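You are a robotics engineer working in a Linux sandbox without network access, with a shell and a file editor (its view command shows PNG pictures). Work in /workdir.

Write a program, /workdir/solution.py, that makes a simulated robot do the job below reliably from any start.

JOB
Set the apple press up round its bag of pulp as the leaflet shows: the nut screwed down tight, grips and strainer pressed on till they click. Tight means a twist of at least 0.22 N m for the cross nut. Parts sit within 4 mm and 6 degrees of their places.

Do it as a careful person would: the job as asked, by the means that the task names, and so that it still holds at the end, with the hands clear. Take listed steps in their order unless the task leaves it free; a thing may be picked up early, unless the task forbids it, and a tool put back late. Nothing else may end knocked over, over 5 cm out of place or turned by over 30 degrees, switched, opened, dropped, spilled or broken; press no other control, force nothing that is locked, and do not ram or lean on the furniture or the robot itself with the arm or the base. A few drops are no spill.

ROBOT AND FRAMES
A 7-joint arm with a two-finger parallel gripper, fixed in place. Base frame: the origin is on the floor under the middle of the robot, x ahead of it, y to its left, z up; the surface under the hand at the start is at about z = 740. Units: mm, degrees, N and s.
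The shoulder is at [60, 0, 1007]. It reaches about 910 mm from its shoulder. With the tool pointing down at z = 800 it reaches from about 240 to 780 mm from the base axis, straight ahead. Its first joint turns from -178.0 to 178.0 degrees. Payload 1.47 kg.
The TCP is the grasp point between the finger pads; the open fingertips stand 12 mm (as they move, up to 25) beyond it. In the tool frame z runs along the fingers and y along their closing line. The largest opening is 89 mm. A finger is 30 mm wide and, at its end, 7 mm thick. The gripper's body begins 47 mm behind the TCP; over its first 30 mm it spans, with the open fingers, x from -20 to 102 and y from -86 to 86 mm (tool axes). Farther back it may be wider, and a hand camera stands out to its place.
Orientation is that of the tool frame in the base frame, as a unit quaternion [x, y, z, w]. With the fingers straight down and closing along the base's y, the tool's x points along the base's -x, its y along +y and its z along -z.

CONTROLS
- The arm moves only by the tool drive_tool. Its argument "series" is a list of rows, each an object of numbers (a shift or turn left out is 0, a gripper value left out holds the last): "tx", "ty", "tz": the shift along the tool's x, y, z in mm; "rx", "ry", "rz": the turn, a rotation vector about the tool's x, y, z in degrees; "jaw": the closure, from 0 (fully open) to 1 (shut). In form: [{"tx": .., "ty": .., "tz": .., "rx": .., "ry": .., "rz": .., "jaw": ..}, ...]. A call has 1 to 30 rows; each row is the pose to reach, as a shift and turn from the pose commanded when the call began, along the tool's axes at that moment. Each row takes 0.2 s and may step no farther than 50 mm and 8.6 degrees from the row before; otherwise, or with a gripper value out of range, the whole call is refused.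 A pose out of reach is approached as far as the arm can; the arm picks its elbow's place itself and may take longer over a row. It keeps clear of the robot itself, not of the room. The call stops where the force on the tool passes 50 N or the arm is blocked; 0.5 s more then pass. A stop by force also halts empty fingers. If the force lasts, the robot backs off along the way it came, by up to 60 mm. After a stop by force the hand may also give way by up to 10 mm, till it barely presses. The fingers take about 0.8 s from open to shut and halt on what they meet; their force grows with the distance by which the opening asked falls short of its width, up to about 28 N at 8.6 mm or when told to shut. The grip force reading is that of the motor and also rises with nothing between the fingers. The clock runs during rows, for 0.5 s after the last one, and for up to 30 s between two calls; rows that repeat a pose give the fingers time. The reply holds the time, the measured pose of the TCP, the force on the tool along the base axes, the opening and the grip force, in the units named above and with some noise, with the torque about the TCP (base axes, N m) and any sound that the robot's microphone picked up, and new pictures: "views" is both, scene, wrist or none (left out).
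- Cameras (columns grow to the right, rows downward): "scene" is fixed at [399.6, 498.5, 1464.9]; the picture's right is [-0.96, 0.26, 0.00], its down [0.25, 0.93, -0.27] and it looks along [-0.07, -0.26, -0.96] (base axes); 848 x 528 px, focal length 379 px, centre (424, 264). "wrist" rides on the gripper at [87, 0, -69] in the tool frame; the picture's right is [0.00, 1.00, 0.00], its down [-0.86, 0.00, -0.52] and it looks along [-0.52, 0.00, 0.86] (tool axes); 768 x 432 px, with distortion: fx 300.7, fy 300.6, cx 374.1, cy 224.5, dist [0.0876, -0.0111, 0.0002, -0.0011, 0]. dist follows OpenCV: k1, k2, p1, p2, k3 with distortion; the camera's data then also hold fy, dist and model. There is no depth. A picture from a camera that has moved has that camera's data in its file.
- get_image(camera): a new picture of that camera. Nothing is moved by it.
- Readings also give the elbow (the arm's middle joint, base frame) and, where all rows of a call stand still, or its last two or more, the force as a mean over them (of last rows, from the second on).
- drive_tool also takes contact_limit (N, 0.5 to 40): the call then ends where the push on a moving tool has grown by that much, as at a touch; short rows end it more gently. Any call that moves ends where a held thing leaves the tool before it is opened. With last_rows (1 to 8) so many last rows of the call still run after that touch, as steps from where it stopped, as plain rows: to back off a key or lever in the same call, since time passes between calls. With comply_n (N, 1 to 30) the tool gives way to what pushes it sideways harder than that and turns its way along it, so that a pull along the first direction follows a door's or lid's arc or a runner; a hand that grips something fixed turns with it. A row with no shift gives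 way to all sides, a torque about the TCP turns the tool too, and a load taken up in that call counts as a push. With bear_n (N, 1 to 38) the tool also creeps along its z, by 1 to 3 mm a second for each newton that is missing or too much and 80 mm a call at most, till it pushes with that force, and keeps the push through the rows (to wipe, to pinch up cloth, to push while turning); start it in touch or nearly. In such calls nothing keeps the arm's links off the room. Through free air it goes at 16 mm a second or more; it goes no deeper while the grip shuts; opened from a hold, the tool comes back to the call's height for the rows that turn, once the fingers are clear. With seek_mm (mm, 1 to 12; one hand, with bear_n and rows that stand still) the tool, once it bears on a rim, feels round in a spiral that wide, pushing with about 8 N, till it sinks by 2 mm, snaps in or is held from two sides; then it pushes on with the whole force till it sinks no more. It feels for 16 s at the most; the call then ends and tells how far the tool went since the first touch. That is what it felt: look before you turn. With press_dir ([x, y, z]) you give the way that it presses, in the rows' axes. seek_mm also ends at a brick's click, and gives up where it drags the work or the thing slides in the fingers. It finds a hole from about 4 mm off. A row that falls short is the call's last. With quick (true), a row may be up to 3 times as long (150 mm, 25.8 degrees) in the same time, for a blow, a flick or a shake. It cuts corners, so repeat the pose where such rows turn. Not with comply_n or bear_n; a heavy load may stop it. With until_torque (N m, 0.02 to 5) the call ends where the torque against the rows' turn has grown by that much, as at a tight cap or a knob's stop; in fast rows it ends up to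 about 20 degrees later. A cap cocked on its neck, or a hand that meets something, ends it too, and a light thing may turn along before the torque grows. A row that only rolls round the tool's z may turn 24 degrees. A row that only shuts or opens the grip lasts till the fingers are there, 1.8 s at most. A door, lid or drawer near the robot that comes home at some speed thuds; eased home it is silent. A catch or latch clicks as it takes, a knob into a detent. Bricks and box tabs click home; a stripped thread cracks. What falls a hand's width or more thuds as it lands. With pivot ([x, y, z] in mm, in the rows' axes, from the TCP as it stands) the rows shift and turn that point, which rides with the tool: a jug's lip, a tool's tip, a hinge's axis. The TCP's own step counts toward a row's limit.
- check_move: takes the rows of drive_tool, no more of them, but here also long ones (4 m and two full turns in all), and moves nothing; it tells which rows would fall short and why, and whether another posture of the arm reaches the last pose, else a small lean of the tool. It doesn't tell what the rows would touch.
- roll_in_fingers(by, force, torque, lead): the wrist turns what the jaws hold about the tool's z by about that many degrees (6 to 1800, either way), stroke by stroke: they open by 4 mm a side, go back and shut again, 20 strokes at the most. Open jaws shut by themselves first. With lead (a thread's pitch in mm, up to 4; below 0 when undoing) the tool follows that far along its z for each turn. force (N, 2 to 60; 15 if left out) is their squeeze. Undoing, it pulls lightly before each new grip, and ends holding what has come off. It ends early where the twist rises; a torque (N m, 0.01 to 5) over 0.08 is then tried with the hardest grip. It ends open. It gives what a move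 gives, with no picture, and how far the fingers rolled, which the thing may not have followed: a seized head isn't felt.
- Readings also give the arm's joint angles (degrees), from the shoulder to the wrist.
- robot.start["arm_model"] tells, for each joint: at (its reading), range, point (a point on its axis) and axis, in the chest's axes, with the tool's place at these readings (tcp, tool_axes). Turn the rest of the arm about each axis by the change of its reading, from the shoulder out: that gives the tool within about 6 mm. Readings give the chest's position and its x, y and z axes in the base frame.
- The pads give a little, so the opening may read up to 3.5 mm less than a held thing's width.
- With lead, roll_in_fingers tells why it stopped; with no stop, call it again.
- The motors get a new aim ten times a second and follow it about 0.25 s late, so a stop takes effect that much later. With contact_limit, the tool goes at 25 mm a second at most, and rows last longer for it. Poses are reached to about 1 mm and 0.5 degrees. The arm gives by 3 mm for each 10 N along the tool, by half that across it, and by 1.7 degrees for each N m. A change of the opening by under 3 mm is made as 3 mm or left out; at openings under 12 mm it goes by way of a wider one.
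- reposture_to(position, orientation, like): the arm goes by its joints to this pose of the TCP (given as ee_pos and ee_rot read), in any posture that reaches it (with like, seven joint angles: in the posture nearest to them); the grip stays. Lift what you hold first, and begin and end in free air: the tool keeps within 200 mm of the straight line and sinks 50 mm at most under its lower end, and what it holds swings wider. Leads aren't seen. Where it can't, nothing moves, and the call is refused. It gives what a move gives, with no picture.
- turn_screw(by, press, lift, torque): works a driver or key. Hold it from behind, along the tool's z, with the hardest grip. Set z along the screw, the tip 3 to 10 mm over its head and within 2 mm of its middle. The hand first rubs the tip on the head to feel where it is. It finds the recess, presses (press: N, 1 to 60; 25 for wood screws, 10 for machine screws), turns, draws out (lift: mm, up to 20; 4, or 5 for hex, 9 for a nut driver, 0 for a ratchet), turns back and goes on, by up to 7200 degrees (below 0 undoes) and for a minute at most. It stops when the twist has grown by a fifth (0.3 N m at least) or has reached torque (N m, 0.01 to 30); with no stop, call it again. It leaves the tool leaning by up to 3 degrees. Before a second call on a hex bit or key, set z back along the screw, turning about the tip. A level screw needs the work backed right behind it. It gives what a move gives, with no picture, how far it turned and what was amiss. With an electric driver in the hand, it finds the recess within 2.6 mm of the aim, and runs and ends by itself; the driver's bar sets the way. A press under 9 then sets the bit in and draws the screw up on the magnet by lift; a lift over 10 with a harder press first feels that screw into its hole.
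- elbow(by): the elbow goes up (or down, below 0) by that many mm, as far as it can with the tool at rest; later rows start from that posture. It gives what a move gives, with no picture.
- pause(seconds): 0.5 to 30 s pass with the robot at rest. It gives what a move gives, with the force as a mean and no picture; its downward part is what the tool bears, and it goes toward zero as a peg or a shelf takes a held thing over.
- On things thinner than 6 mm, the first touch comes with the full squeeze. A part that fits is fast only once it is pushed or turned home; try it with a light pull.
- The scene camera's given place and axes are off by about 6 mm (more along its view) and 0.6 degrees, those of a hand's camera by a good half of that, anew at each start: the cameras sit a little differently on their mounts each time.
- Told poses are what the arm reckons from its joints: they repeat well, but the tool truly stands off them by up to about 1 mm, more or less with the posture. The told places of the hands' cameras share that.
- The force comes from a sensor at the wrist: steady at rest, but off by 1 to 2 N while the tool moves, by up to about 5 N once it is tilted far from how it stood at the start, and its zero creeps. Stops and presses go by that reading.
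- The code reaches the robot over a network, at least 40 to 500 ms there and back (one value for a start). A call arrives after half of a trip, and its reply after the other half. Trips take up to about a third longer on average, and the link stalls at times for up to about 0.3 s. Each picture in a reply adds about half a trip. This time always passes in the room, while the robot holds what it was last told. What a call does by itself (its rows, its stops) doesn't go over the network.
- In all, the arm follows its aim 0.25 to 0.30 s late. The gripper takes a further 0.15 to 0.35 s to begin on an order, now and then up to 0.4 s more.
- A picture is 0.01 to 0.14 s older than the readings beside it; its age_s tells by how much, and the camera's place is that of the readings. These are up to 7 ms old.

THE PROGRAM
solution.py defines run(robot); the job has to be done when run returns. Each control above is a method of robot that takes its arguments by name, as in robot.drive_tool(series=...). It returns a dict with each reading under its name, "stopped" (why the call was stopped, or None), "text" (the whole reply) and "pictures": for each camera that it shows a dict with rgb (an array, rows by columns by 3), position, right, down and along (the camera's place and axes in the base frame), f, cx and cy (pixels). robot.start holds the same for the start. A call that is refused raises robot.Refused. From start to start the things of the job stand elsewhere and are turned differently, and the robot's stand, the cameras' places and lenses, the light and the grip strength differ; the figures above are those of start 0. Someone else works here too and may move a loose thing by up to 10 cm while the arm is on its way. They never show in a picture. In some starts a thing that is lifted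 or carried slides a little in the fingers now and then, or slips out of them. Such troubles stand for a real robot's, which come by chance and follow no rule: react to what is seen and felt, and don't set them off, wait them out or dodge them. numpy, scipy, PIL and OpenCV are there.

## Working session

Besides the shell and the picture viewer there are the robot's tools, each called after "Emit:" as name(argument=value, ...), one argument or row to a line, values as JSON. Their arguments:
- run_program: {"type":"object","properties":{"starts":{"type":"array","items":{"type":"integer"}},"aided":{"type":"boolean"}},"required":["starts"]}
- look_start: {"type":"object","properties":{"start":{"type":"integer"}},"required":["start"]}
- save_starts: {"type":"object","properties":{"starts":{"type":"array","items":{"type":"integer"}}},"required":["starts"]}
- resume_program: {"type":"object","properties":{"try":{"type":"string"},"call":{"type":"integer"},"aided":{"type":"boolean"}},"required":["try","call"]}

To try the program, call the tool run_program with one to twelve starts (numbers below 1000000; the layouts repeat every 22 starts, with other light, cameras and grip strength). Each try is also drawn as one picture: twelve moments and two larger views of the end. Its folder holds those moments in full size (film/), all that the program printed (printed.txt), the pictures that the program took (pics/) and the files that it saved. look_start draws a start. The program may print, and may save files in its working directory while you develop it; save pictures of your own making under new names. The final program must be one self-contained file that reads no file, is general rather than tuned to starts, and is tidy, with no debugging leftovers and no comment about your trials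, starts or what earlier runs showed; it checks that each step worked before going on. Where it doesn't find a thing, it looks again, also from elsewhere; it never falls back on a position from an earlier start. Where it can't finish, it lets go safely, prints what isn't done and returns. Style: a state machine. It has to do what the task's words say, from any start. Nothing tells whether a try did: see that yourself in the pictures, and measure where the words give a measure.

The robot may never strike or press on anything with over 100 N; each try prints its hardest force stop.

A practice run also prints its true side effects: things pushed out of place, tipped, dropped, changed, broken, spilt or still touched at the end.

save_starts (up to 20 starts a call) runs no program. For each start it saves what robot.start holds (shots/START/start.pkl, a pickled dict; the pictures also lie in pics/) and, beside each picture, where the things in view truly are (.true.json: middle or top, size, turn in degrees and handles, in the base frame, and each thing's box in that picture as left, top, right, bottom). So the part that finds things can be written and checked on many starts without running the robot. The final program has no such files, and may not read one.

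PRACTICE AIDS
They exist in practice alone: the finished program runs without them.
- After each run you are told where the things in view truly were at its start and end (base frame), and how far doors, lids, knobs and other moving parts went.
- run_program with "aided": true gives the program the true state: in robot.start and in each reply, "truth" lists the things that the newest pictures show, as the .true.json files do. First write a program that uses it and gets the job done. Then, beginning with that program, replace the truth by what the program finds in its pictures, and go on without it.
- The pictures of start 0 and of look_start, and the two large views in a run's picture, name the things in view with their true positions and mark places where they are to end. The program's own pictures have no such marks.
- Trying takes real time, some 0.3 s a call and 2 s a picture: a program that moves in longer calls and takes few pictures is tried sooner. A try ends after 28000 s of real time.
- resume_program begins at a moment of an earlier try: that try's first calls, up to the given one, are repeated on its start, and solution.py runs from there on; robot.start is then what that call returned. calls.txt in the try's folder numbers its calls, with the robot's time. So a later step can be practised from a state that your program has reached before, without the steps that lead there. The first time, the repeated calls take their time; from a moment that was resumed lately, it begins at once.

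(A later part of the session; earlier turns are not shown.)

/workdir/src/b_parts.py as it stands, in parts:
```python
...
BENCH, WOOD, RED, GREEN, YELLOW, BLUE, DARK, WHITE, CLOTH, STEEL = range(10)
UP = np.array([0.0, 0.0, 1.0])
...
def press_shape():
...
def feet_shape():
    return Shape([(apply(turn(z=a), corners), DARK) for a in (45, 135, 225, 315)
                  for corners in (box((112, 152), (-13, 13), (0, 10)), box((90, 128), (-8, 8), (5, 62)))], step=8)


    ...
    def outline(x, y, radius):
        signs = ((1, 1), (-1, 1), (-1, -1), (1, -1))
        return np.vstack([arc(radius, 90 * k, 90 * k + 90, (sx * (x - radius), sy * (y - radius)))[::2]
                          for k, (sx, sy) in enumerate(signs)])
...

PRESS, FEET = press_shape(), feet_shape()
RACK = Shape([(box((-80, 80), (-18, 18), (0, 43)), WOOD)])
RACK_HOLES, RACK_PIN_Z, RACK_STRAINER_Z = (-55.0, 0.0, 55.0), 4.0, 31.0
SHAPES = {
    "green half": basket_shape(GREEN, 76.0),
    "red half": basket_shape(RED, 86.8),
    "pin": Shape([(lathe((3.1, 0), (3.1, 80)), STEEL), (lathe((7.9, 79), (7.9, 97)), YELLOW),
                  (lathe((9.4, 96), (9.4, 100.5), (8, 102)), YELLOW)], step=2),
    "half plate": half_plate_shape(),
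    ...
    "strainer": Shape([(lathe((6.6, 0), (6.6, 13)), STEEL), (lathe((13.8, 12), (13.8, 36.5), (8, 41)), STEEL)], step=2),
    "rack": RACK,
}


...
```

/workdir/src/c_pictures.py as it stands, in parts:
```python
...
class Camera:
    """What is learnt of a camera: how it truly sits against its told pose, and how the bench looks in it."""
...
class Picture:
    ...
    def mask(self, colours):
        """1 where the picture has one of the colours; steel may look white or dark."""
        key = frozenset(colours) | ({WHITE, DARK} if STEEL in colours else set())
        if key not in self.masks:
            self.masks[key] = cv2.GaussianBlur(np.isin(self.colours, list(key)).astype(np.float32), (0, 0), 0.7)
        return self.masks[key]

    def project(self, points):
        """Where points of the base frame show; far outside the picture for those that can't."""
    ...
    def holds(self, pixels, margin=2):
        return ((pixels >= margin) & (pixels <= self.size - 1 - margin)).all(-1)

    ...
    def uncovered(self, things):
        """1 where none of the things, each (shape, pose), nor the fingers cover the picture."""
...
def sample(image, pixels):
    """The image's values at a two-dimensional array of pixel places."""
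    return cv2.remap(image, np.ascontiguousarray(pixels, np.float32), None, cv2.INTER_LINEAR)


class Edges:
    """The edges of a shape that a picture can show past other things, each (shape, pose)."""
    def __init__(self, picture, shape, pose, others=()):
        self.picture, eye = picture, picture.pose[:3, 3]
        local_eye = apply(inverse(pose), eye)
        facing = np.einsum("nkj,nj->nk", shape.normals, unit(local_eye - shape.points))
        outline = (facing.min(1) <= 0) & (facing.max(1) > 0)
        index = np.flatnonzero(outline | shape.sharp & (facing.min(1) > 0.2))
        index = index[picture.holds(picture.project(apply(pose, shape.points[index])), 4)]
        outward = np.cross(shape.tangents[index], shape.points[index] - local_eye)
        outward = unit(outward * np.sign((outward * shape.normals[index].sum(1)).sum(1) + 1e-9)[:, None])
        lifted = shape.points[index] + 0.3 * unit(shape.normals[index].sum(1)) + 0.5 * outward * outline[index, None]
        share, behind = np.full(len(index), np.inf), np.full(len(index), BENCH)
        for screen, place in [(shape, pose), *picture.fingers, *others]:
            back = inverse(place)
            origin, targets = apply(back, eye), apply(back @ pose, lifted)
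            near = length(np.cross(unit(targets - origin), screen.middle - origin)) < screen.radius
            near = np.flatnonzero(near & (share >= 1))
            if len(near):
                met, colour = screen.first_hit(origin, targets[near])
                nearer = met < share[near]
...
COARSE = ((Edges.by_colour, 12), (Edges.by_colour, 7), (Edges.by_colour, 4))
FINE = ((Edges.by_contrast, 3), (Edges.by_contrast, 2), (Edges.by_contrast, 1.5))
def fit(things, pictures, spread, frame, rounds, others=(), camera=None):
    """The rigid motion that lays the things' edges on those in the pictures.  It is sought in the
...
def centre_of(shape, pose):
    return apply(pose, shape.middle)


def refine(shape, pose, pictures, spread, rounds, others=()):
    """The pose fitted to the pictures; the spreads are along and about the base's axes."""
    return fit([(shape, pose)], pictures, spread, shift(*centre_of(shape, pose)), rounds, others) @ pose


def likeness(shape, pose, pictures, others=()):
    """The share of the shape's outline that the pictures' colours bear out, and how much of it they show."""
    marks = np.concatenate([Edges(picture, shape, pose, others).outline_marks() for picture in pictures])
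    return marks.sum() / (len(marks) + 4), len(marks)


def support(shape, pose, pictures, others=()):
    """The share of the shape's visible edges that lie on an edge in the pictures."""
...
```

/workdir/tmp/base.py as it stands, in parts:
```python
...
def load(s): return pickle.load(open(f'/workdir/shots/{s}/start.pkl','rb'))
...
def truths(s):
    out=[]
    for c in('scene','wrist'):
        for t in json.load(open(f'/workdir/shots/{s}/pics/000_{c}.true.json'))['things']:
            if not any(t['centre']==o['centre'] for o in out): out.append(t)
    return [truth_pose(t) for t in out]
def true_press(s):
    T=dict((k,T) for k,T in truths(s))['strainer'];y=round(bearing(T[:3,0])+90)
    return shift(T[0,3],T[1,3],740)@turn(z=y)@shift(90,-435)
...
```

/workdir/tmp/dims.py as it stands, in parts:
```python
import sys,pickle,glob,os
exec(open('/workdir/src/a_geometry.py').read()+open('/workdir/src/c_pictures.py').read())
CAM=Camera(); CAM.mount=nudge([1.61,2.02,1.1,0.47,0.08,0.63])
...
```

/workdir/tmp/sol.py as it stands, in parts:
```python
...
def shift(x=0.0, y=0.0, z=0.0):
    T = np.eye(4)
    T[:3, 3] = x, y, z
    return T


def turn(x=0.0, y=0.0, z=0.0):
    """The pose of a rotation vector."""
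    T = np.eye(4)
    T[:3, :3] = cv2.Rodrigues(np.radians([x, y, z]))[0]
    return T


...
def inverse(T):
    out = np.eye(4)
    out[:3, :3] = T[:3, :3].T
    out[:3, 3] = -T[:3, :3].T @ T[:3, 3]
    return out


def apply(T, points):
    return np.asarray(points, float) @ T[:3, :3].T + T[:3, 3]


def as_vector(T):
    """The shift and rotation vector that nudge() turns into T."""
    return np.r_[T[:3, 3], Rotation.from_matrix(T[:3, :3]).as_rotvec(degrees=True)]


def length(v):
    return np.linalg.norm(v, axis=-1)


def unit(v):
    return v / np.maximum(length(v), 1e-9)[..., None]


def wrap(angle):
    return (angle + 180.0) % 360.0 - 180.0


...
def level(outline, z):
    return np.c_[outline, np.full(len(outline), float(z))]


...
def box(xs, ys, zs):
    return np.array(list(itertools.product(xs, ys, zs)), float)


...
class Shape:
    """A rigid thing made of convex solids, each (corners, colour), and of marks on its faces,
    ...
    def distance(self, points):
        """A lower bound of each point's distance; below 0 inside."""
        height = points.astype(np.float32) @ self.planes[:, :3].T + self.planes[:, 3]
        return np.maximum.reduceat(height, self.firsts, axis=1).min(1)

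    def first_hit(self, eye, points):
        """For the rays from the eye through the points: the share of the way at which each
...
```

View /workdir/tmp/sv3.jpg

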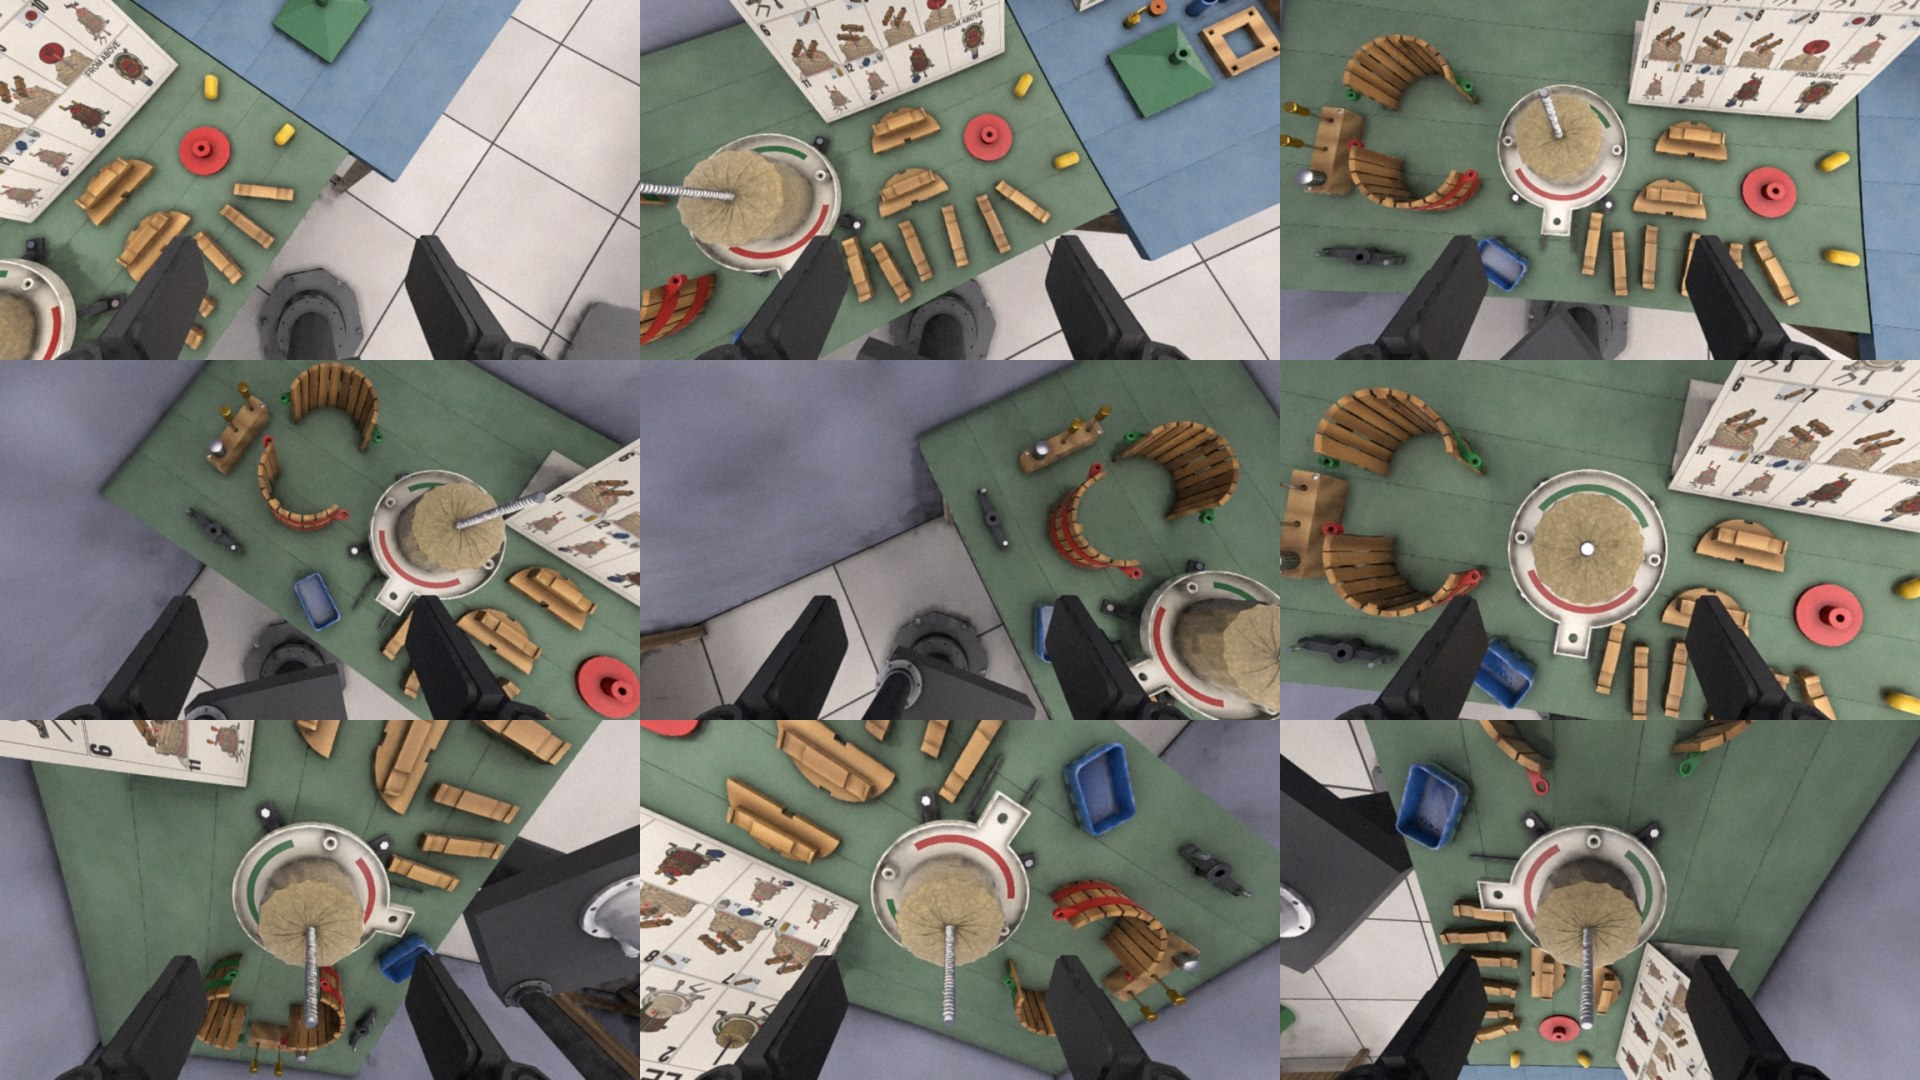

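```bash
cd /workdir && python3 - <<'E'
import re
p='src/b_parts.py';s=open(p).read()
s=s.replace('''    "rack": RACK,
}
''','''    "rack": Shape([(box((-80, 80), (-18, 18), (0, 43)), WOOD)]),
    "leaflet": Shape([(np.r_[box((-75, 85), (-210, 210), (0,)), box((76, 85), (-210, 210), (262,))], WHITE)], step=8),
    "press": press_shape(),
}


def resting(shape, down):
    """The pose in which a shape lies on a level at z = 0, with about this side of it down."""
    hull = ConvexHull(shape.corners)
    bodies = [ConvexHull(corners) for corners, _ in shape.solids]
    weight = np.average([body.points.mean(0) for body in bodies], axis=0, weights=[body.volume for body in bodies])
    faces = hull.equations[hull.equations[:, :3] @ unit(np.array(down, float)) > 0.85]
    face = faces[np.argmax(faces[:, :3] @ weight + faces[:, 3])]
    pose = np.eye(4)
    pose[:3, :3] = Rotation.align_vectors([-UP], [face[:3]])[0].as_matrix()
    return shift(*-apply(pose, shape.middle)[:2], -face[3]) @ pose


# The sides on which a part may lie, the likely ones first.
SIDES = {"green half": [-UP, UP, (1, 0, 0), (-1, 0, 0)], "red half": [-UP, UP, (1, 0, 0), (-1, 0, 0)],
         "half plate": [-UP, UP, (-1, 0, 0.5)], "block": [-UP, (0, 1, 0)], "thrust plate": [-UP, (1, 0, 2)],
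         "nut": [(0, 1, 0), -UP, UP], "grip": [(1, 0, 0), -UP, UP], "dish": [-UP, (0, 1, 0), UP],
         "pin": [(1, 0, 0)], "strainer": [(1, 0, 0), UP], "rack": [-UP], "leaflet": [-UP]}
RESTS = {kind: [resting(SHAPES[kind], side) for side in sides] for kind, sides in SIDES.items()}
RESTS["press"] = [np.eye(4)]


class Thing:
    """A thing of the job and where it is; it unpacks as (shape, pose)."""

    def __init__(self, kind, pose):
        self.kind, self.shape, self.pose = kind, SHAPES[kind], pose

    def __iter__(self):
        return iter((self.shape, self.pose))

    @property
    def centre(self):
        return apply(self.pose, self.shape.middle)
''')
s=s.replace('''PRESS, FEET = press_shape(), feet_shape()
RACK = Shape([(box((-80, 80), (-18, 18), (0, 43)), WOOD)])
RACK_HOLES, RACK_PIN_Z, RACK_STRAINER_Z = (-55.0, 0.0, 55.0), 4.0, 31.0
''','''FEET = feet_shape()
RACK_HOLES, RACK_SEATS = (-55.0, 0.0, 55.0), {"pin": 4.0, "strainer": 31.0}
''')
open(p,'w').write(s)
E
cat > src/d_finding.py <<'E'


# ---------------------------------------------------------------- finding things

ON_BENCH = np.array([8.0, 8.0, 0.3, 0.2, 0.2, 8.0])
LOOSE = np.array([5.0, 5.0, 3.0, 4.0, 4.0, 5.0])


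class TopView:
    """Pictures laid over each other as seen from above, in a window of a frame on the bench."""
    CELL = 3.0

    def __init__(self, pictures, frame, low, high, known=()):
        self.pictures, self.frame, self.layers = pictures, frame, {}
        self.grid = np.dstack(np.meshgrid(*[np.arange(a, b, self.CELL) for a, b in zip(low, high)]))
        self.free = [picture.uncovered(known) for picture in pictures]
        bench, seen = self.views([BENCH], 0.0)
        self.bare = 2 * (bench * seen).max(0) - seen.max(0)

    def views(self, colours, z):
        """For each picture: where the level z shows these colours, and where it shows at all."""
        points = apply(self.frame, np.dstack([self.grid, np.full(self.grid.shape[:2], z)]))
        places = [picture.project(points) for picture in self.pictures]
        return (np.array([sample(picture.mask(colours), at) for picture, at in zip(self.pictures, places)]),
                np.array([sample(free, at) for free, at in zip(self.free, places)]))

    def share(self, colour, z):
        """How well the pictures agree on a colour at a level."""
        if (colour, z) not in self.layers:
            shown, seen = self.views([colour], z)
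            self.layers[colour, z] = (shown * seen).sum(0) / (seen.sum(0) + 0.2)
        return self.layers[colour, z]

    def stencils(self, shape, rest):
        """Pairs of a layer and the stencil that a shape in this resting pose would fill in it."""
        side = np.arange(-(count := int(shape.radius / self.CELL) + 6), count + 1) * self.CELL
        floor = level(np.dstack(np.meshgrid(side, side)).reshape(-1, 2), 0)
        share, colours = shape.first_hit(apply(inverse(rest), 8000 * UP), apply(inverse(rest), floor))
        heights = np.where(share < 1, 8000 * (1 - share), -1).reshape(len(side), -1)
        colours, covered = colours.reshape(heights.shape), heights > 0
        bands = np.floor((heights.max() - heights) / max(7, heights.max() / 8))
        groups = [covered & (colours == colour) & (bands == band) for colour in shape.palette for band in range(9)]
        groups = [group for group in groups if group.sum() > 0.025 * covered.sum()]
        total = sum(np.sqrt(group.sum()) for group in groups)
        pairs = [(self.share(colours[group][0], round(heights[group].mean())), group / np.sqrt(group.sum()) / total)
                 for group in groups]
        away = cv2.distanceTransform((~covered).astype(np.uint8), cv2.DIST_L2, 3) * self.CELL
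        rim = (away > 3) & (away < 13)
        return pairs + [(self.bare, 0.25 * (rim / rim.sum() - covered / covered.sum()))]

    def guesses(self, shape, rest, count):
        """The likeliest poses of a shape that rests so, best first."""
        pairs = self.stencils(shape, rest)
        size = len(pairs[0][1])
        yaws = np.arange(0, 360, np.clip(np.degrees(6 / shape.radius), 4, 12))
        scores = np.zeros((len(yaws), *self.bare.shape), np.float32)
        for score, yaw in zip(scores, yaws):
            spin = cv2.getRotationMatrix2D((size // 2, size // 2), -yaw, 1)
            for layer, stencil in pairs:
                score += cv2.filter2D(layer, -1, cv2.warpAffine(stencil.astype(np.float32), spin, (size, size)),
                                      borderType=cv2.BORDER_CONSTANT)
        poses, top = [], scores.max()
        while len(poses) < count and scores.max() > max(0.6 * top, 0.45):
            k, row, column = np.unravel_index(scores.argmax(), scores.shape)
            poses.append(self.frame @ shift(*self.grid[row, column]) @ turn(z=yaws[k]) @ rest)
            near = length(self.grid - self.grid[row, column]) < 16
            scores[:, near] *= (np.abs(wrap(yaws - yaws[k])) > 30)[:, None]
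        return poses


def overlap(thing, other):
    """Whether two things reach well into each other."""
    for one, two in ((thing, other), (other, thing)):
        (shape, pose), (body, place) = one, two
        cores = [0.5 * (corners + corners.mean(0)) for corners, _ in shape.solids]
        if (body.distance(apply(inverse(place) @ pose, np.vstack(cores))) < -1).mean() > 0.04:
            return True
    return False


def pick_out(kind, guesses, pictures, known, count=1, spread=ON_BENCH):
    """Of these guesses, the things that the pictures bear out best; at most so many."""
    rated = []
    for pose in guesses:
        if not any(length(centre_of(SHAPES[kind], pose) - thing.centre) < 6
                   and abs(pose[:3, 0] @ thing.pose[:3, 0]) > 0.99 and rating > 0.7 for rating, thing in rated):
            near = nearest(pictures, centre_of(SHAPES[kind], pose))
            thing = Thing(kind, refine(SHAPES[kind], pose, near, spread, COARSE + FINE[:2], known))
            rated.append((likeness(*thing, near, known), thing))
    found = []
    for rating, thing in sorted(rated, key=lambda pair: -pair[0]):
        if rating > 0.55 and len(found) < count and not any(overlap(thing, other) for other in [*known, *found]):
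            found.append(thing)
            thing.rating = rating
    return found


def nearest(pictures, point, count=4):
    """The pictures that show a point best."""
    def cost(picture):
        pixel = picture.project(point)
        return length(picture.pose[:3, 3] - point) + 0.4 * length(pixel - picture.centre) + 1e3 * ~picture.holds(pixel)
    return sorted(pictures, key=cost)[:count]
E
python3 - <<'E'
p='/workdir/src/c_pictures.py';s=open(p).read()
s=s.replace('''bear out, and how much of it they show."""''','''bear out."""''').replace("return marks.sum() / (len(marks) + 4), len(marks)","return marks.sum() / (len(marks) + 4)")
open(p,'w').write(s)
E
cat > tmp/tf.py <<'E'
from base import *
def draw(pic,things,scale=1):
    im=cv2.resize(pic.rgb.astype(np.uint8),None,fx=scale,fy=scale,interpolation=cv2.INTER_CUBIC)
    for k,t in enumerate(things):
        e=Edges(pic,*t,[o for o in things if o is not t])
        for p in e.pixels: cv2.circle(im,tuple(((p+.5)*scale-.5).round().astype(int)),1 if scale>1 else 0,(255,0,255),-1)
    return im
if __name__=='__main__':
  for s in map(int,sys.argv[1:]):
    L=pickle.load(open(f'/workdir/runs/008_start{s}/survey.pkl','rb'));cam=Camera()
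    P=[Picture(p,cam,T,o) for p,T,o,_ in L];t0=time.time()
    tv=TopView(P[:5],shift(z=740),(-200,-750),(850,750));g=tv.guesses(SHAPES['press'],np.eye(4),3)
    tp=true_press(s);print(s,'press',[as_vector(inverse(tp)@x).round(1)[[0,1,5]] for x in g],round(time.time()-t0,1))
    press=Thing('press',g[0])
    press.pose=fit([press],P,(8,8,2,.1,.1,6),press.pose,COARSE+FINE+FINE[1:],camera=cam)@press.pose
    print(' ',as_vector(inverse(tp)@press.pose).round(2),as_vector(cam.mount).round(2),'sup %.2f like %.2f'%(support(*press,P),likeness(*press,P)),round(time.time()-t0,1))
    known=[press,(FEET,press.pose)];TR=truths(s)
    for kind,n in(('leaflet',1),('green half',1),('red half',1),('rack',1),('half plate',2),('block',6),('thrust plate',1),('dish',1),('nut',1),('pin',2),('strainer',1),('grip',2)):
        t0=time.time()
        tv=TopView(P,press.pose,(-300,-600),(400,610),known)
        if kind in RACK_SEATS:
            rack=[t for t in known if getattr(t,'kind','')=='rack'][0]
            g=[rack.pose@shift(x,0,RACK_SEATS[kind]) for x in RACK_HOLES]
        else: g=[x for r in RESTS[kind][:2 if kind=='nut' else 1] for x in tv.guesses(SHAPES[kind],r,3*n+1)]
        F=pick_out(kind,g,P,known,n);known+=F;out=[]
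        for t in F:
            c=[(length(centre_of(t.shape,T)-t.centre),T) for k,T in TR if k==kind]
            d,T=min(c,key=lambda x:x[0]) if c else (99,None)
            out.append('%.2f/%.1f'%(t.rating,d) if d<90 else '%.2f@%s'%(t.rating,as_vector(inverse(press.pose)@t.pose).round()[[0,1,5]]))
        print('  ',kind,len(g),len(F),*out,'t%.1f'%(time.time()-t0))
    ims=[draw(p,known) for p in (P[1],P[3],P[5],P[7])]
    cv2.imwrite('/workdir/tmp/a.png',np.vstack([np.hstack(ims[:2]),np.hstack(ims[2:])])[...,::-1])
E
cd tmp && OMP_NUM_THREADS=1 python3 tf.py 3
```

```text
3 press [array([-3. ,  1.5, -1. ]), array([ -3. ,   1.5, -33. ]), array([-3. ,  1.5, 35. ])] 5.2
  [-2.59 -2.27  0.97 -0.09  0.03 -0.15] [ 1.59  1.31  4.56  0.11  0.52 -0.09] sup 0.67 like 0.79 5.9
   leaflet 4 1 0.66@[ 209. -336.  178.] t4.8
   green half 4 0 t2.5
   red half 4 1 0.58/4.6 t2.2
   rack 4 1 0.68@[ -37.  433. -180.] t1.1
   half plate 7 2 0.87/4.8 0.87/4.1 t1.8
   block 19 6 0.87/3.5 0.85/3.7 0.84/3.1 0.84/3.2 0.82/2.7 0.79/3.8 t1.5
   thrust plate 4 1 0.96/4.2 t1.4
   dish 4 1 0.70/3.0 t1.2
   nut 8 1 0.76/4.0 t3.1
   pin 3 0 t0.3
   strainer 3 0 t0.3
   grip 7 2 0.92@[-162. -565.   83.] 0.90@[  38. -555.  109.] t1.1
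```

View /workdir/tmp/a.png

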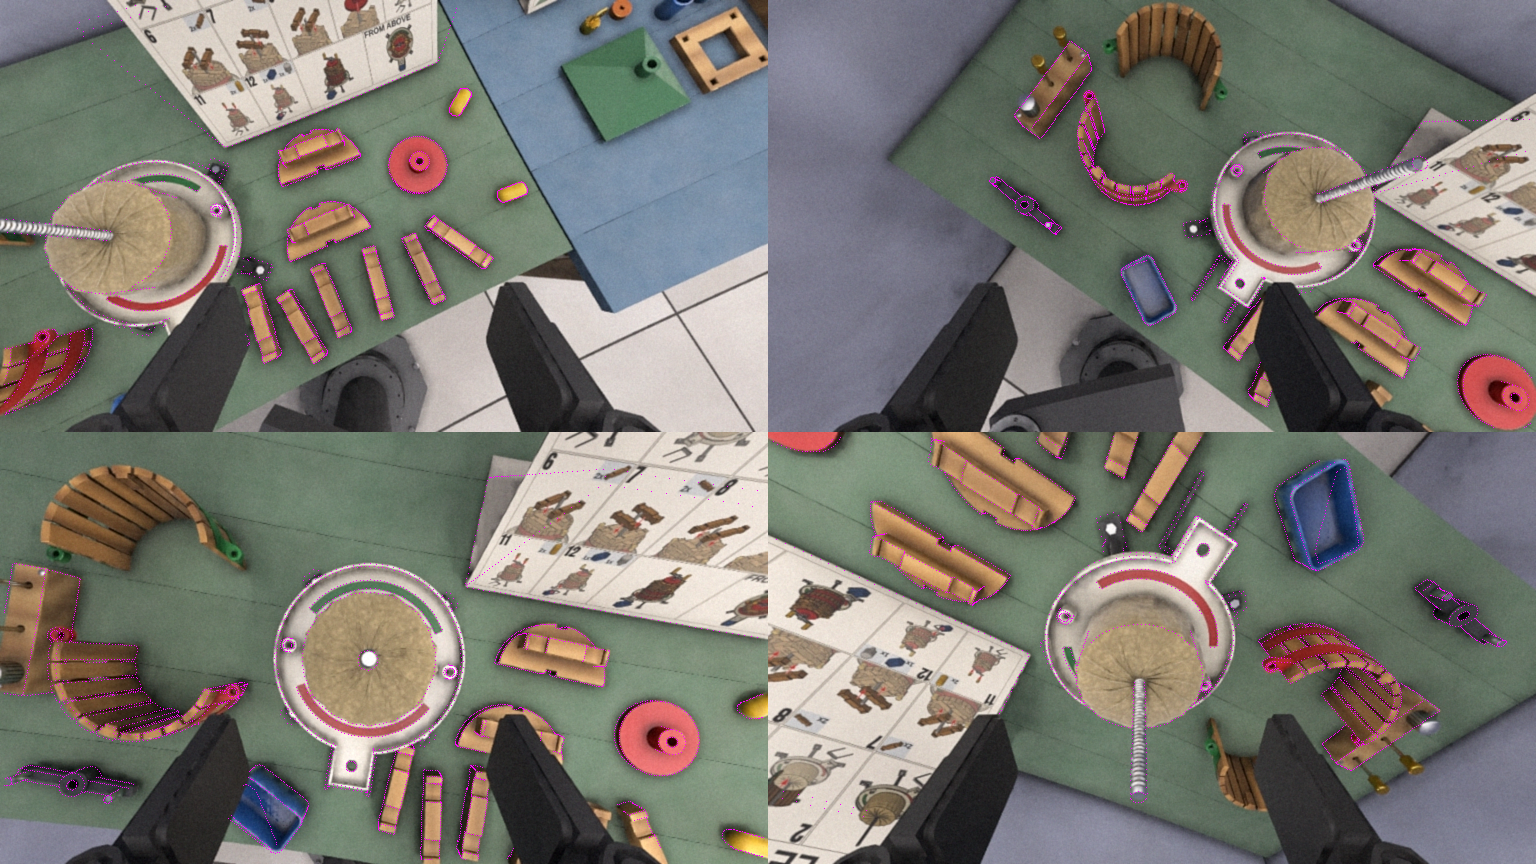

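```bash
cd /workdir/tmp && sed -i "s|out.append('%.2f/%.1f'%(t.rating,d) if d<90|out.append('%.2f/%s'%(t.rating,(t.centre-centre_of(t.shape,T)).round(1)) if d<90|" tf.py && (OMP_NUM_THREADS=1 python3 tf.py 3 7 > o1.txt & OMP_NUM_THREADS=1 python3 tf.py 8 19 35 >o2.txt; wait); cat o1.txt o2.txt; python3 - <<'E'
import pickle
L=pickle.load(open('/workdir/runs/008_start3/survey.pkl','rb'));print(L[2][3])
E
```

```text
3 press [array([-3. ,  1.5, -1. ]), array([ -3. ,   1.5, -33. ]), array([-3. ,  1.5, 35. ])] 5.0
  [-2.59 -2.27  0.97 -0.09  0.03 -0.15] [ 1.59  1.31  4.56  0.11  0.52 -0.09] sup 0.67 like 0.79 5.7
   leaflet 4 1 0.66@[ 209. -336.  178.] t4.6
   green half 4 0 t2.5
   red half 4 1 0.58/[-1.7 -4.2  0.4] t2.2
   rack 4 1 0.68@[ -37.  433. -180.] t1.1
   half plate 7 2 0.87/[-3.8 -2.7  1. ] 0.87/[-2.3 -3.2  1.1] t1.8
   block 19 6 0.87/[-2.9 -1.   1.5] 0.85/[-2.9 -1.6  1.5] 0.84/[-1.3 -2.5  1.3] 0.84/[-1.1 -2.8  1. ] 0.82/[-1.1 -2.1  1.3] 0.79/[-2.2 -2.8  1.3] t1.5
   thrust plate 4 1 0.96/[-3.  -2.5  1.5] t1.4
   dish 4 1 0.70/[-1.  -2.6  1. ] t1.2
   nut 8 1 0.76/[ 0.  -3.9  0.4] t3.2
   pin 3 0 t0.3
   strainer 3 0 t0.3
   grip 7 2 0.92@[-162. -565.   83.] 0.90@[  38. -555.  109.] t1.1
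7 press [array([-0.9, -4.9, -1. ]), array([ -0.9,  -4.9, -37. ]), array([-0.9, -4.9, 39. ])] 5.7
  [ 1.81 -0.58  1.42 -0.16 -0.09  0.02] [-0.88 -2.27 -5.42  0.09 -0.41 -0.  ] sup 0.63 like 0.71 6.4
   leaflet 4 0 t5.0
   green half 4 1 0.59/[ 1.7 -0.4  1.3] t2.6
   red half 4 1 0.62/[ 0.3 -0.6  0.3] t2.3
   rack 4 1 0.70@[-35. 436.   0.] t1.1
   half plate 7 2 0.86/[0.  1.8 1.8] 0.86/[0.9 1.7 1.3] t1.9
   block 19 5 0.86/[1.7 1.6 1.2] 0.85/[1.5 1.6 1.6] 0.85/[2.4 2.2 1.2] 0.81/[1.  2.3 1.7] 0.79/[1.6 1.3 1.8] t1.5
   thrust plate 4 1 0.96/[-0.1  1.7  2.2] t1.4
   dish 4 1 0.74/[ 1.9 -0.1  0.4] t1.4
   nut 8 1 0.78/[-0.4 -1.4  0.3] t3.3
   pin 3 0 t0.3
   strainer 3 0 t0.3
   grip 7 2 0.89@[-246. -465.  102.] 0.87@[-143. -488.  -42.] t1.2
8 press [array([-1. , -0.1,  0. ]), array([-1. ,  2.9, 48. ]), array([ -1. ,  -0.1, -52. ])] 5.3
  [ 0.44 -0.41  2.46 -0.07 -0.04 -0.06] [-0.68 -2.76 -6.36 -0.18  0.08 -0.05] sup 0.64 like 0.79 6.0
   leaflet 4 1 0.62@[ 269. -357.  177.] t4.7
   green half 4 1 0.61/[-0.7 -2.   2.1] t2.4
   red half 4 0 t2.1
   rack 4 1 0.62@[-36. 434.  -0.] t1.1
   half plate 7 2 0.86/[-0.5  2.1  2.3] 0.85/[-1.   1.4  2.3] t2.0
   block 19 5 0.89/[1.1 0.5 2.1] 0.89/[-0.5  0.5  2.4] 0.82/[0.4 3.4 2.5] 0.82/[ 1.4 -0.6  2. ] 0.76/[-1.3  4.3  2.6] t1.7
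   thrust plate 4 1 0.94/[-0.8  3.7  2.8] t1.4
   dish 4 1 0.80/[-0.2  0.1  1.9] t1.1
   nut 8 1 0.71/[ 0.9 -1.1  1.6] t3.3
   pin 3 0 t0.3
   strainer 3 0 t0.3
   grip 7 2 0.92@[-194. -302.   45.] 0.84@[  77. -401.  -33.] t1.1
19 press [array([-1.6,  1.5,  1. ]), array([ -1.6,   1.5, -35. ]), array([-1.6,  1.5, 37. ])] 5.3
  [ 1.02 -0.71  1.9   0.04 -0.11  0.14] [ 1.64 -5.12 -0.68 -0.42  0.11 -0.3 ] sup 0.66 like 0.80 6.0
   leaflet 4 1 0.72@[ 259. -360.  180.] t4.8
   green half 4 1 0.61/[-2.7 -0.2  2.3] t2.5
   red half 4 0 t2.1
   rack 4 1 0.69@[-35. 433. 180.] t1.2
   half plate 7 2 0.86/[ 0.6 -0.3  1.6] 0.85/[-0.2 -0.4  1.9] t1.9
   block 19 6 0.89/[ 1.1 -0.5  1. ] 0.88/[ 0.3 -0.9  0.8] 0.88/[-0.  -2.3  1.2] 0.86/[ 0.2 -0.   1.1] 0.84/[ 0.7 -1.4  1.3] 0.82/[-0.  -0.2  1.2] t1.4
   thrust plate 4 1 0.97/[-0.2  0.5  1.3] t1.4
   dish 4 1 0.87/[ 0.6 -0.4  2. ] t1.3
   nut 8 1 0.80/[-1.2 -2.   1.4] t3.4
   pin 3 0 t0.3
   strainer 3 0 t0.3
   grip 7 2 0.92@[-269. -304.  -80.] 0.82@[-112. -504.   29.] t1.1
35 press [array([ 3.3, -0.6, -1. ]), array([  3.3,  -0.6, -45. ]), array([ 3.3, -0.6, 31. ])] 5.3
  [ 0.86 -1.65  1.21 -0.09 -0.06  0.01] [ 1.01  0.31  1.18 -0.13  0.14 -0.04] sup 0.67 like 0.75 6.1
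   leaflet 4 1 0.83@[ 257. -357.    3.] t5.0
   green half 4 1 0.67/[ 0.5 -2.2  1.3] t2.7
   red half 4 1 0.57/[ 1.  -0.6  0.3] t2.4
   rack 4 1 0.72@[-36. 435.  -0.] t1.1
   half plate 7 2 0.88/[ 0.3 -0.9  1.4] 0.87/[1.3 0.3 1.3] t2.1
   block 19 6 0.90/[0.7 0.7 1.3] 0.88/[ 1.4 -0.3  1.1] 0.87/[ 0.1 -0.3  1.8] 0.87/[ 2.1 -0.5  0.8] 0.87/[ 1.3 -0.8  1. ] 0.83/[ 2.  -0.4  1.3] t1.6
   thrust plate 4 1 0.97/[1.1 0.2 1.4] t1.4
   dish 4 1 0.75/[ 1.2 -0.5  0.8] t1.2
   nut 8 1 0.79/[ 1.9 -1.1  0.2] t3.5
   pin 3 0 t0.4
   strainer 3 0 t0.3
   grip 7 2 0.92@[  29. -396.   50.] 0.87@[-278. -239.  -50.] t1.2
[{'name': 'half plate', 'centre': [488.0, 240.0, 758.0], 'size': [149.0, 73.0, 36.0], 'yaw': -47.0, 'tilt': 0, 'foot_top_z': [740.0, 776.0]}, {'name': 'half plate', 'centre': [607.0, 301.0, 758.0], 'size': [149.0, 73.0, 36.0], 'yaw': -49.0, 'tilt': 0, 'foot_top_z': [740.0, 776.0]}, {'name': 'press block', 'centre': [320.0, 211.0, 752.0], 'size': [120.0, 22.0, 24.0], 'yaw': 52.0, 'tilt': 0, 'foot_top_z': [740.0, 764.0]}, {'name': 'press block', 'centre': [374.0, 181.0, 752.0], 'size': [120.0, 22.0, 24.0], 'yaw': 43.0, 'tilt': 0, 'foot_top_z': [740.0, 764.0]}, {'name': 'press block', 'centre': [427.0, 117.0, 752.0], 'size': [120.0, 22.0, 24.0], 'yaw': 35.0, 'tilt': 0, 'foot_top_z': [740.0, 764.0]}, {'name': 'press block', 'centre': [304.0, 275.0, 752.0], 'size': [120.0, 22.0, 24.0], 'yaw': 40.0, 'tilt': 0, 'foot_top_z': [740.0, 764.0]}, {'name': 'press block', 'centre': [476.0, 51.0, 752.0], 'size': [120.0, 22.0, 24.0], 'yaw': 43.0, 'tilt': 0, 'foot_top_z': [740.0, 764.0]}, {'name': 'press block', 'centre': [538.0, 8.0, 752.0], 'size': [120.0, 22.0, 24.0], 'yaw': -106.0, 'tilt': 0, 'foot_top_z': [740.0, 764.0]}, {'name': 'thrust plate', 'centre': [648.0, 118.0, 753.0], 'size':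 [104.0, 104.0, 26.0], 'yaw': 132.0, 'tilt': 0, 'foot_top_z': [740.0, 766.0]}, {'name': 'blue juice dish', 'centre': [145.0, 363.0, 762.0], 'size': [56.0, 100.0, 44.0], 'yaw': 16.0, 'tilt': 0, 'foot_top_z': [740.0, 784.0]}, {'name': 'green basket half', 'centre': [257.0, 737.0, 792.0], 'size': [216.0, 94.0, 105.0], 'yaw': -34.0, 'tilt': 0, 'foot_top_z': [740.0, 845.0]}, {'name': 'red basket half', 'centre': [135.0, 571.0, 792.0], 'size': [216.0, 94.0, 105.0], 'yaw': 125.0, 'tilt': 0, 'foot_top_z': [740.0, 845.0]}, {'name': 'basket pin', 'centre': [46.0, 730.0, 795.0], 'size': [19.0, 19.0, 102.0], 'yaw': -45.0, 'tilt': 2, 'foot_top_z': [744.0, 846.0]}, {'name': 'basket pin', 'centre': [85.0, 769.0, 795.0], 'size': [19.0, 19.0, 102.0], 'yaw': -45.0, 'tilt': 2, 'foot_top_z': [744.0, 846.0]}, {'name': 'cross nut', 'centre': [-34.0, 540.0, 760.0], 'size': [140.0, 30.0, 40.0], 'yaw': -49.0, 'tilt': 0, 'foot_top_z': [740.0, 780.0]}, {'name': 'outlet strainer', 'centre': [8.0, 692.0, 791.0], 'size': [28.0, 28.0, 41.0], 'yaw': -45.0, 'tilt': 0, 'foot_top_z': [771.0, 812.0]}]
```

```bash
cd /workdir/tmp && cat > tb.py <<'E'
from base import *
for s in map(int,sys.argv[1:]):
    L=pickle.load(open(f'/workdir/runs/008_start{s}/survey.pkl','rb'));cam=Camera()
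    P=[Picture(p,cam,T,o) for p,T,o,_ in L]
    TR=[Thing(k,T) for k,T in truths(s) if k in('block','half plate','thrust plate','dish','green half','red half')]
    press=Thing('press',true_press(s))
    print(s,[round(p['age_s'],2) for p,_,_,_ in L] if 'age_s' in L[0][0] else list(L[0][0]))
    M=fit(TR,P,(3,3,3,.2,.2,.2),press.pose,COARSE+FINE+FINE[1:]*2,others=[press],camera=cam)
    print(' parts offset',as_vector(inverse(shift(*press.pose[:3,3]))@M@shift(*press.pose[:3,3])).round(2),'mount',as_vector(cam.mount).round(2))
    for t in TR: t.pose=M@t.pose
    for k,p in enumerate(P):
        c=Camera();c.mount=cam.mount;p.camera=c
        fit(TR,[p],(0,0,0,0,0,1e-3),press.pose,FINE+FINE[1:],others=[press],camera=c)
        print('   view',k,as_vector(c.mount).round(2));p.camera=cam
    press.pose=fit([press],P,(8,8,2,.1,.1,6),press.pose,COARSE+FINE+FINE[1:])@press.pose
    print(' press',as_vector(inverse(true_press(s))@press.pose).round(2),'sup %.2f'%support(*press,P))
    for _ in range(2):
      press.pose=fit([press],P,(8,8,2,.1,.1,6),press.pose,FINE+FINE[1:]*2,camera=cam)@press.pose
      print(' press',as_vector(inverse(true_press(s))@press.pose).round(2),'mount',as_vector(cam.mount).round(2),'sup %.2f'%support(*press,P))
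E
(OMP_NUM_THREADS=1 python3 tb.py 3 7 > o1.txt & OMP_NUM_THREADS=1 python3 tb.py 8 >o2.txt; wait); cat o1.txt o2.txt
```

```text
3 [0.01, 0.04, 0.03, 0.04, 0.04, 0.04, 0.04, 0.04, 0.02]
 parts offset [-1.47 -2.95 -2.1  -0.17  0.08 -0.01] mount [ 0.01  1.92  5.01  0.24  0.65 -0.1 ]
   view 0 [ 1.63  1.11  3.58  0.22  0.58 -0.16]
   view 1 [ 0.91  0.85  3.46  0.13  0.69 -0.12]
   view 2 [ 0.24  1.08  4.05  0.13  0.69 -0.1 ]
   view 3 [ 1.63  0.74  4.4   0.11  0.53 -0.05]
   view 4 [ 2.53  1.71  2.32  0.32  0.24 -0.02]
   view 5 [ 0.6   2.03  4.3   0.22  0.47 -0.16]
   view 6 [ 0.89  1.37  4.59  0.14  0.48 -0.2 ]
   view 7 [ 2.12  2.67  4.56  0.27  0.36 -0.11]
   view 8 [ 2.33  0.42  4.24  0.21  0.44 -0.1 ]
 press [-2.24 -2.29  0.35 -0.06 -0.1  -0.13] sup 0.65
 press [-2.45 -2.3   0.93 -0.12 -0.07 -0.18] mount [ 1.73  1.58  4.61  0.15  0.5  -0.09] sup 0.67
 press [-2.53 -2.39  0.99 -0.16 -0.03 -0.19] mount [ 1.78  1.56  4.55  0.15  0.49 -0.09] sup 0.67
7 [0.03, 0.03, 0.03, 0.02, 0.02, 0.03, 0.05, 0.04, 0.03]
 parts offset [ 1.07  0.84  0.77  0.21 -0.15  0.14] mount [-0.87 -1.29 -6.9   0.22 -0.4   0.01]
   view 0 [-0.17  0.03 -7.62  0.33 -0.51 -0.05]
   view 1 [-0.81 -1.31 -6.85  0.22 -0.39  0.03]
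   view 2 [-1.41 -0.83 -6.84  0.27 -0.37  0.04]
   view 3 [-0.15 -1.47 -6.64  0.23 -0.47 -0.01]
   view 4 [-1.24 -1.3  -6.49  0.22 -0.38 -0.01]
   view 5 [-1.24 -1.43 -6.91  0.21 -0.36  0.02]
   view 6 [-0.08 -1.41 -7.16  0.19 -0.41 -0.07]
   view 7 [-1.93 -0.82 -6.91  0.27 -0.32  0.07]
   view 8 [-0.45 -2.25 -6.34  0.14 -0.44 -0.05]
 press [ 1.72 -0.68  2.02 -0.13 -0.07 -0.02] sup 0.62
 press [ 1.99 -0.75  1.06 -0.27 -0.16 -0.03] mount [-0.8  -0.3  -6.18  0.37 -0.43 -0.  ] sup 0.64
 press [ 2.16 -1.01  0.97 -0.4  -0.23 -0.07] mount [-0.73 -0.38 -5.98  0.37 -0.44 -0.01] sup 0.64
8 [0.11, 0.1, 0.11, 0.12, 0.11, 0.1, 0.09, 0.1, 0.12]
 parts offset [ 0.19 -0.24 -0.35  0.11 -0.15 -0.01] mount [-0.38 -1.64 -7.15  0.05  0.07 -0.05]
   view 0 [-2.1  -3.12 -6.69 -0.05  0.22 -0.04]
   view 1 [-1.86 -3.31 -6.05 -0.11  0.21  0.02]
   view 2 [-0.1  -1.21 -7.48  0.03 -0.01 -0.1 ]
   view 3 [ 0.69 -2.4  -7.03  0.02 -0.03 -0.07]
   view 4 [ 0.03 -2.13 -6.41  0.03  0.07 -0.22]
   view 5 [-0.08 -1.67 -7.31  0.06  0.07 -0.03]
   view 6 [-0.47 -2.38 -6.96  0.02  0.08 -0.12]
   view 7 [-0.78 -2.03 -7.34 -0.05  0.09 -0.01]
   view 8 [-0.93 -1.08 -7.65  0.12  0.17 -0.03]
 press [ 0.68 -0.51  1.38 -0.09 -0.07 -0.07] sup 0.63
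 press [ 0.51 -0.58  2.48 -0.16 -0.09 -0.09] mount [-0.46 -2.61 -6.63 -0.15  0.05 -0.04] sup 0.64
 press [ 0.54 -0.75  2.42 -0.25 -0.11 -0.12] mount [-0.36 -2.73 -6.59 -0.17  0.04 -0.03] sup 0.64
```

```bash
cd /workdir && python3 - <<'E'
p='src/b_parts.py';s=open(p).read()
s=s.replace('''Shape([(np.r_[box((-75, 85), (-210, 210), (0,)), box((76, 85), (-210, 210), (262,))], WHITE)], step=8)''','''Shape([(np.r_[box((-75, -70), (-210, 210), (0,)), box((76, 81), (-210, 210), (262,))], WHITE)], step=8)''')
s=s.replace(', "rack": [-UP], "leaflet": [-UP]}','}').replace('RESTS["press"] = [np.eye(4)]','RESTS.update({kind: [np.eye(4)] for kind in ("rack", "leaflet", "press")})')
open(p,'w').write(s)
p='src/c_pictures.py';s=open(p).read()
s=s.replace('''        lifted = shape.points[index] + 0.3 * unit(shape.normals[index].sum(1)) + 0.5 * outward * outline[index, None]
''','''        beside = outline[index] * 2.5 * length(shape.points[index] - local_eye) / picture.focal[0]
        lifted = shape.points[index] + 0.3 * unit(shape.normals[index].sum(1)) + outward * beside[:, None]
''')
open(p,'w').write(s)
p='src/d_finding.py';s=open(p).read()
s=s.replace("    found = []\n","    found = []\n    print('      ',[round(r,2) for r,_ in rated])\n")
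open(p,'w').write(s)
E
cd tmp; sed -i "s|(t.centre-centre_of(t.shape,T)).round(1)|length(t.centre-centre_of(t.shape,T)).round(1)|" tf.py; (OMP_NUM_THREADS=1 python3 tf.py 3 7 > o1.txt & OMP_NUM_THREADS=1 python3 tf.py 8 >o2.txt; wait); cat o1.txt o2.txt | sed 's/np.float[0-9]*//g; s/[()]//g'
```

```text
3 press [array[-3. ,  1.5, -1. ], array[ -3. ,   1.5, -33. ], array[-3. ,  1.5, 35. ]] 5.1
  [-2.57 -2.27  0.96 -0.09  0.02 -0.15] [ 1.6   1.26  4.6   0.11  0.51 -0.09] sup 0.66 like 0.76 6.0
       [0.14, 0.14, 0.17, 0.11]
   leaflet 4 0 t5.0
       [0.73, 0.44, 0.34, 0.28]
   green half 4 1 0.73/4.9 t2.8
       [0.73, 0.51, 0.5, 0.41]
   red half 4 1 0.73/4.7 t2.5
       [0.67, 0.67, 0.37, 0.37]
   rack 4 1 0.67@[ -37.  433. -180.] t1.3
       [0.86, 0.85, 0.85, 0.55, 0.86, 0.85, 0.28]
   half plate 7 2 0.86/4.1 0.85/4.8 t2.1
       [0.83, 0.83, 0.78, 0.81, 0.85, 0.87, 0.83, 0.83, 0.83, 0.83, 0.87, 0.78, 0.87]
   block 19 6 0.87/3.4 0.85/3.7 0.83/3.1 0.83/3.1 0.81/2.7 0.78/3.7 t1.7
       [0.96, 0.96]
   thrust plate 4 1 0.96/4.1 t1.5
       [0.7, 0.7, 0.28, 0.67]
   dish 4 1 0.70/2.8 t1.4
       [0.5, 0.52, 0.52, 0.5, 0.72, 0.72, 0.72]
   nut 8 1 0.72/3.9 t3.4
       [0.43, 0.44, 0.18]
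   pin 3 0 t0.4
       [0.04, 0.02, 0.76]
   strainer 3 0 t0.3
       [0.89, 0.92, 0.89, 0.9, 0.92, 0.89, 0.88]
   grip 7 2 0.92@[-162. -565.   83.] 0.90@[  38. -555.  109.] t1.2
7 press [array[-0.9, -4.9, -1. ], array[ -0.9,  -4.9, -37. ], array[-0.9, -4.9, 39. ]] 5.7
  [ 1.81 -0.53  1.52 -0.14 -0.09  0.01] [-0.6  -2.16 -5.25  0.11 -0.45  0.  ] sup 0.62 like 0.69 6.3
       [0.06, 0.08, 0.07, 0.07]
   leaflet 4 0 t5.0
       [0.7, 0.43, 0.32, 0.32]
   green half 4 1 0.70/2.3 t3.0
       [0.74, 0.5, 0.51, 0.43]
   red half 4 1 0.74/0.7 t3.0
       [0.69, 0.69, 0.35, 0.35]
   rack 4 1 0.69@[-36. 435.  -0.] t1.5
       [0.84, 0.8, 0.49, 0.81, 0.57, 0.83, 0.24]
   half plate 7 2 0.84/2.4 0.83/2.6 t2.6
       [0.85, 0.83, 0.81, 0.77, 0.8, 0.84, 0.84, 0.81, 0.82, 0.83, 0.81, 0.83, 0.81, 0.84]
   block 19 5 0.85/2.8 0.84/3.3 0.82/2.8 0.80/3.1 0.77/2.8 t2.1
       [0.96, 0.96]
   thrust plate 4 1 0.96/2.8 t1.7
       [0.67, 0.68, 0.32, 0.72]
   dish 4 1 0.72/1.9 t1.6
       [0.76, 0.51, 0.76, 0.65, 0.65, 0.23, 0.24]
   nut 8 1 0.76/1.6 t4.0
       [0.17, 0.45, 0.44]
   pin 3 0 t0.4
       [0.7, 0.02, 0.09]
   strainer 3 0 t0.4
       [0.87, 0.88, 0.86, 0.82, 0.88, 0.87, 0.86]
   grip 7 2 0.88@[-246. -465.  102.] 0.86@[-143. -488.  -42.] t1.5
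8 press [array[-1. , -0.1,  0. ], array[-1. ,  2.9, 48. ], array[ -1. ,  -0.1, -52. ]] 5.1
  [ 0.41 -0.39  2.56 -0.07 -0.04 -0.06] [-0.66 -2.71 -6.38 -0.17  0.08 -0.05] sup 0.64 like 0.77 5.9
       [0.13, 0.13, 0.1, 0.1]
   leaflet 4 0 t5.0
       [0.73, 0.4, 0.28, 0.28]
   green half 4 1 0.73/3.0 t2.7
       [0.63, 0.39, 0.4, 0.34]
   red half 4 1 0.63/2.7 t2.4
       [0.68, 0.68, 0.35, 0.35]
   rack 4 1 0.68@[-36. 434.  -0.] t1.2
       [0.85, 0.85, 0.85, 0.85, 0.85, 0.27, 0.51]
   half plate 7 2 0.85/3.2 0.85/3.0 t2.1
       [0.82, 0.88, 0.89, 0.82, 0.76, 0.89, 0.82, 0.82, 0.82, 0.82, 0.87, 0.88, 0.87, 0.82]
   block 19 5 0.89/2.6 0.88/2.5 0.82/2.6 0.82/4.3 0.76/5.2 t1.9
       [0.94, 0.94]
   thrust plate 4 1 0.94/4.9 t1.6
       [0.79, 0.76, 0.79]
   dish 4 1 0.79/2.0 t1.2
       [0.71, 0.19, 0.18, 0.45, 0.2, 0.2, 0.19, 0.19]
   nut 8 1 0.71/2.2 t3.5
       [0.26, 0.53, 0.48]
   pin 3 0 t0.4
       [0.63, 0.04, 0.08]
   strainer 3 0 t0.3
       [0.92, 0.9, 0.8, 0.84, 0.92, 0.92, 0.89]
   grip 7 2 0.92@[-194. -302.   45.] 0.84@[  77. -401.  -33.] t1.3
```

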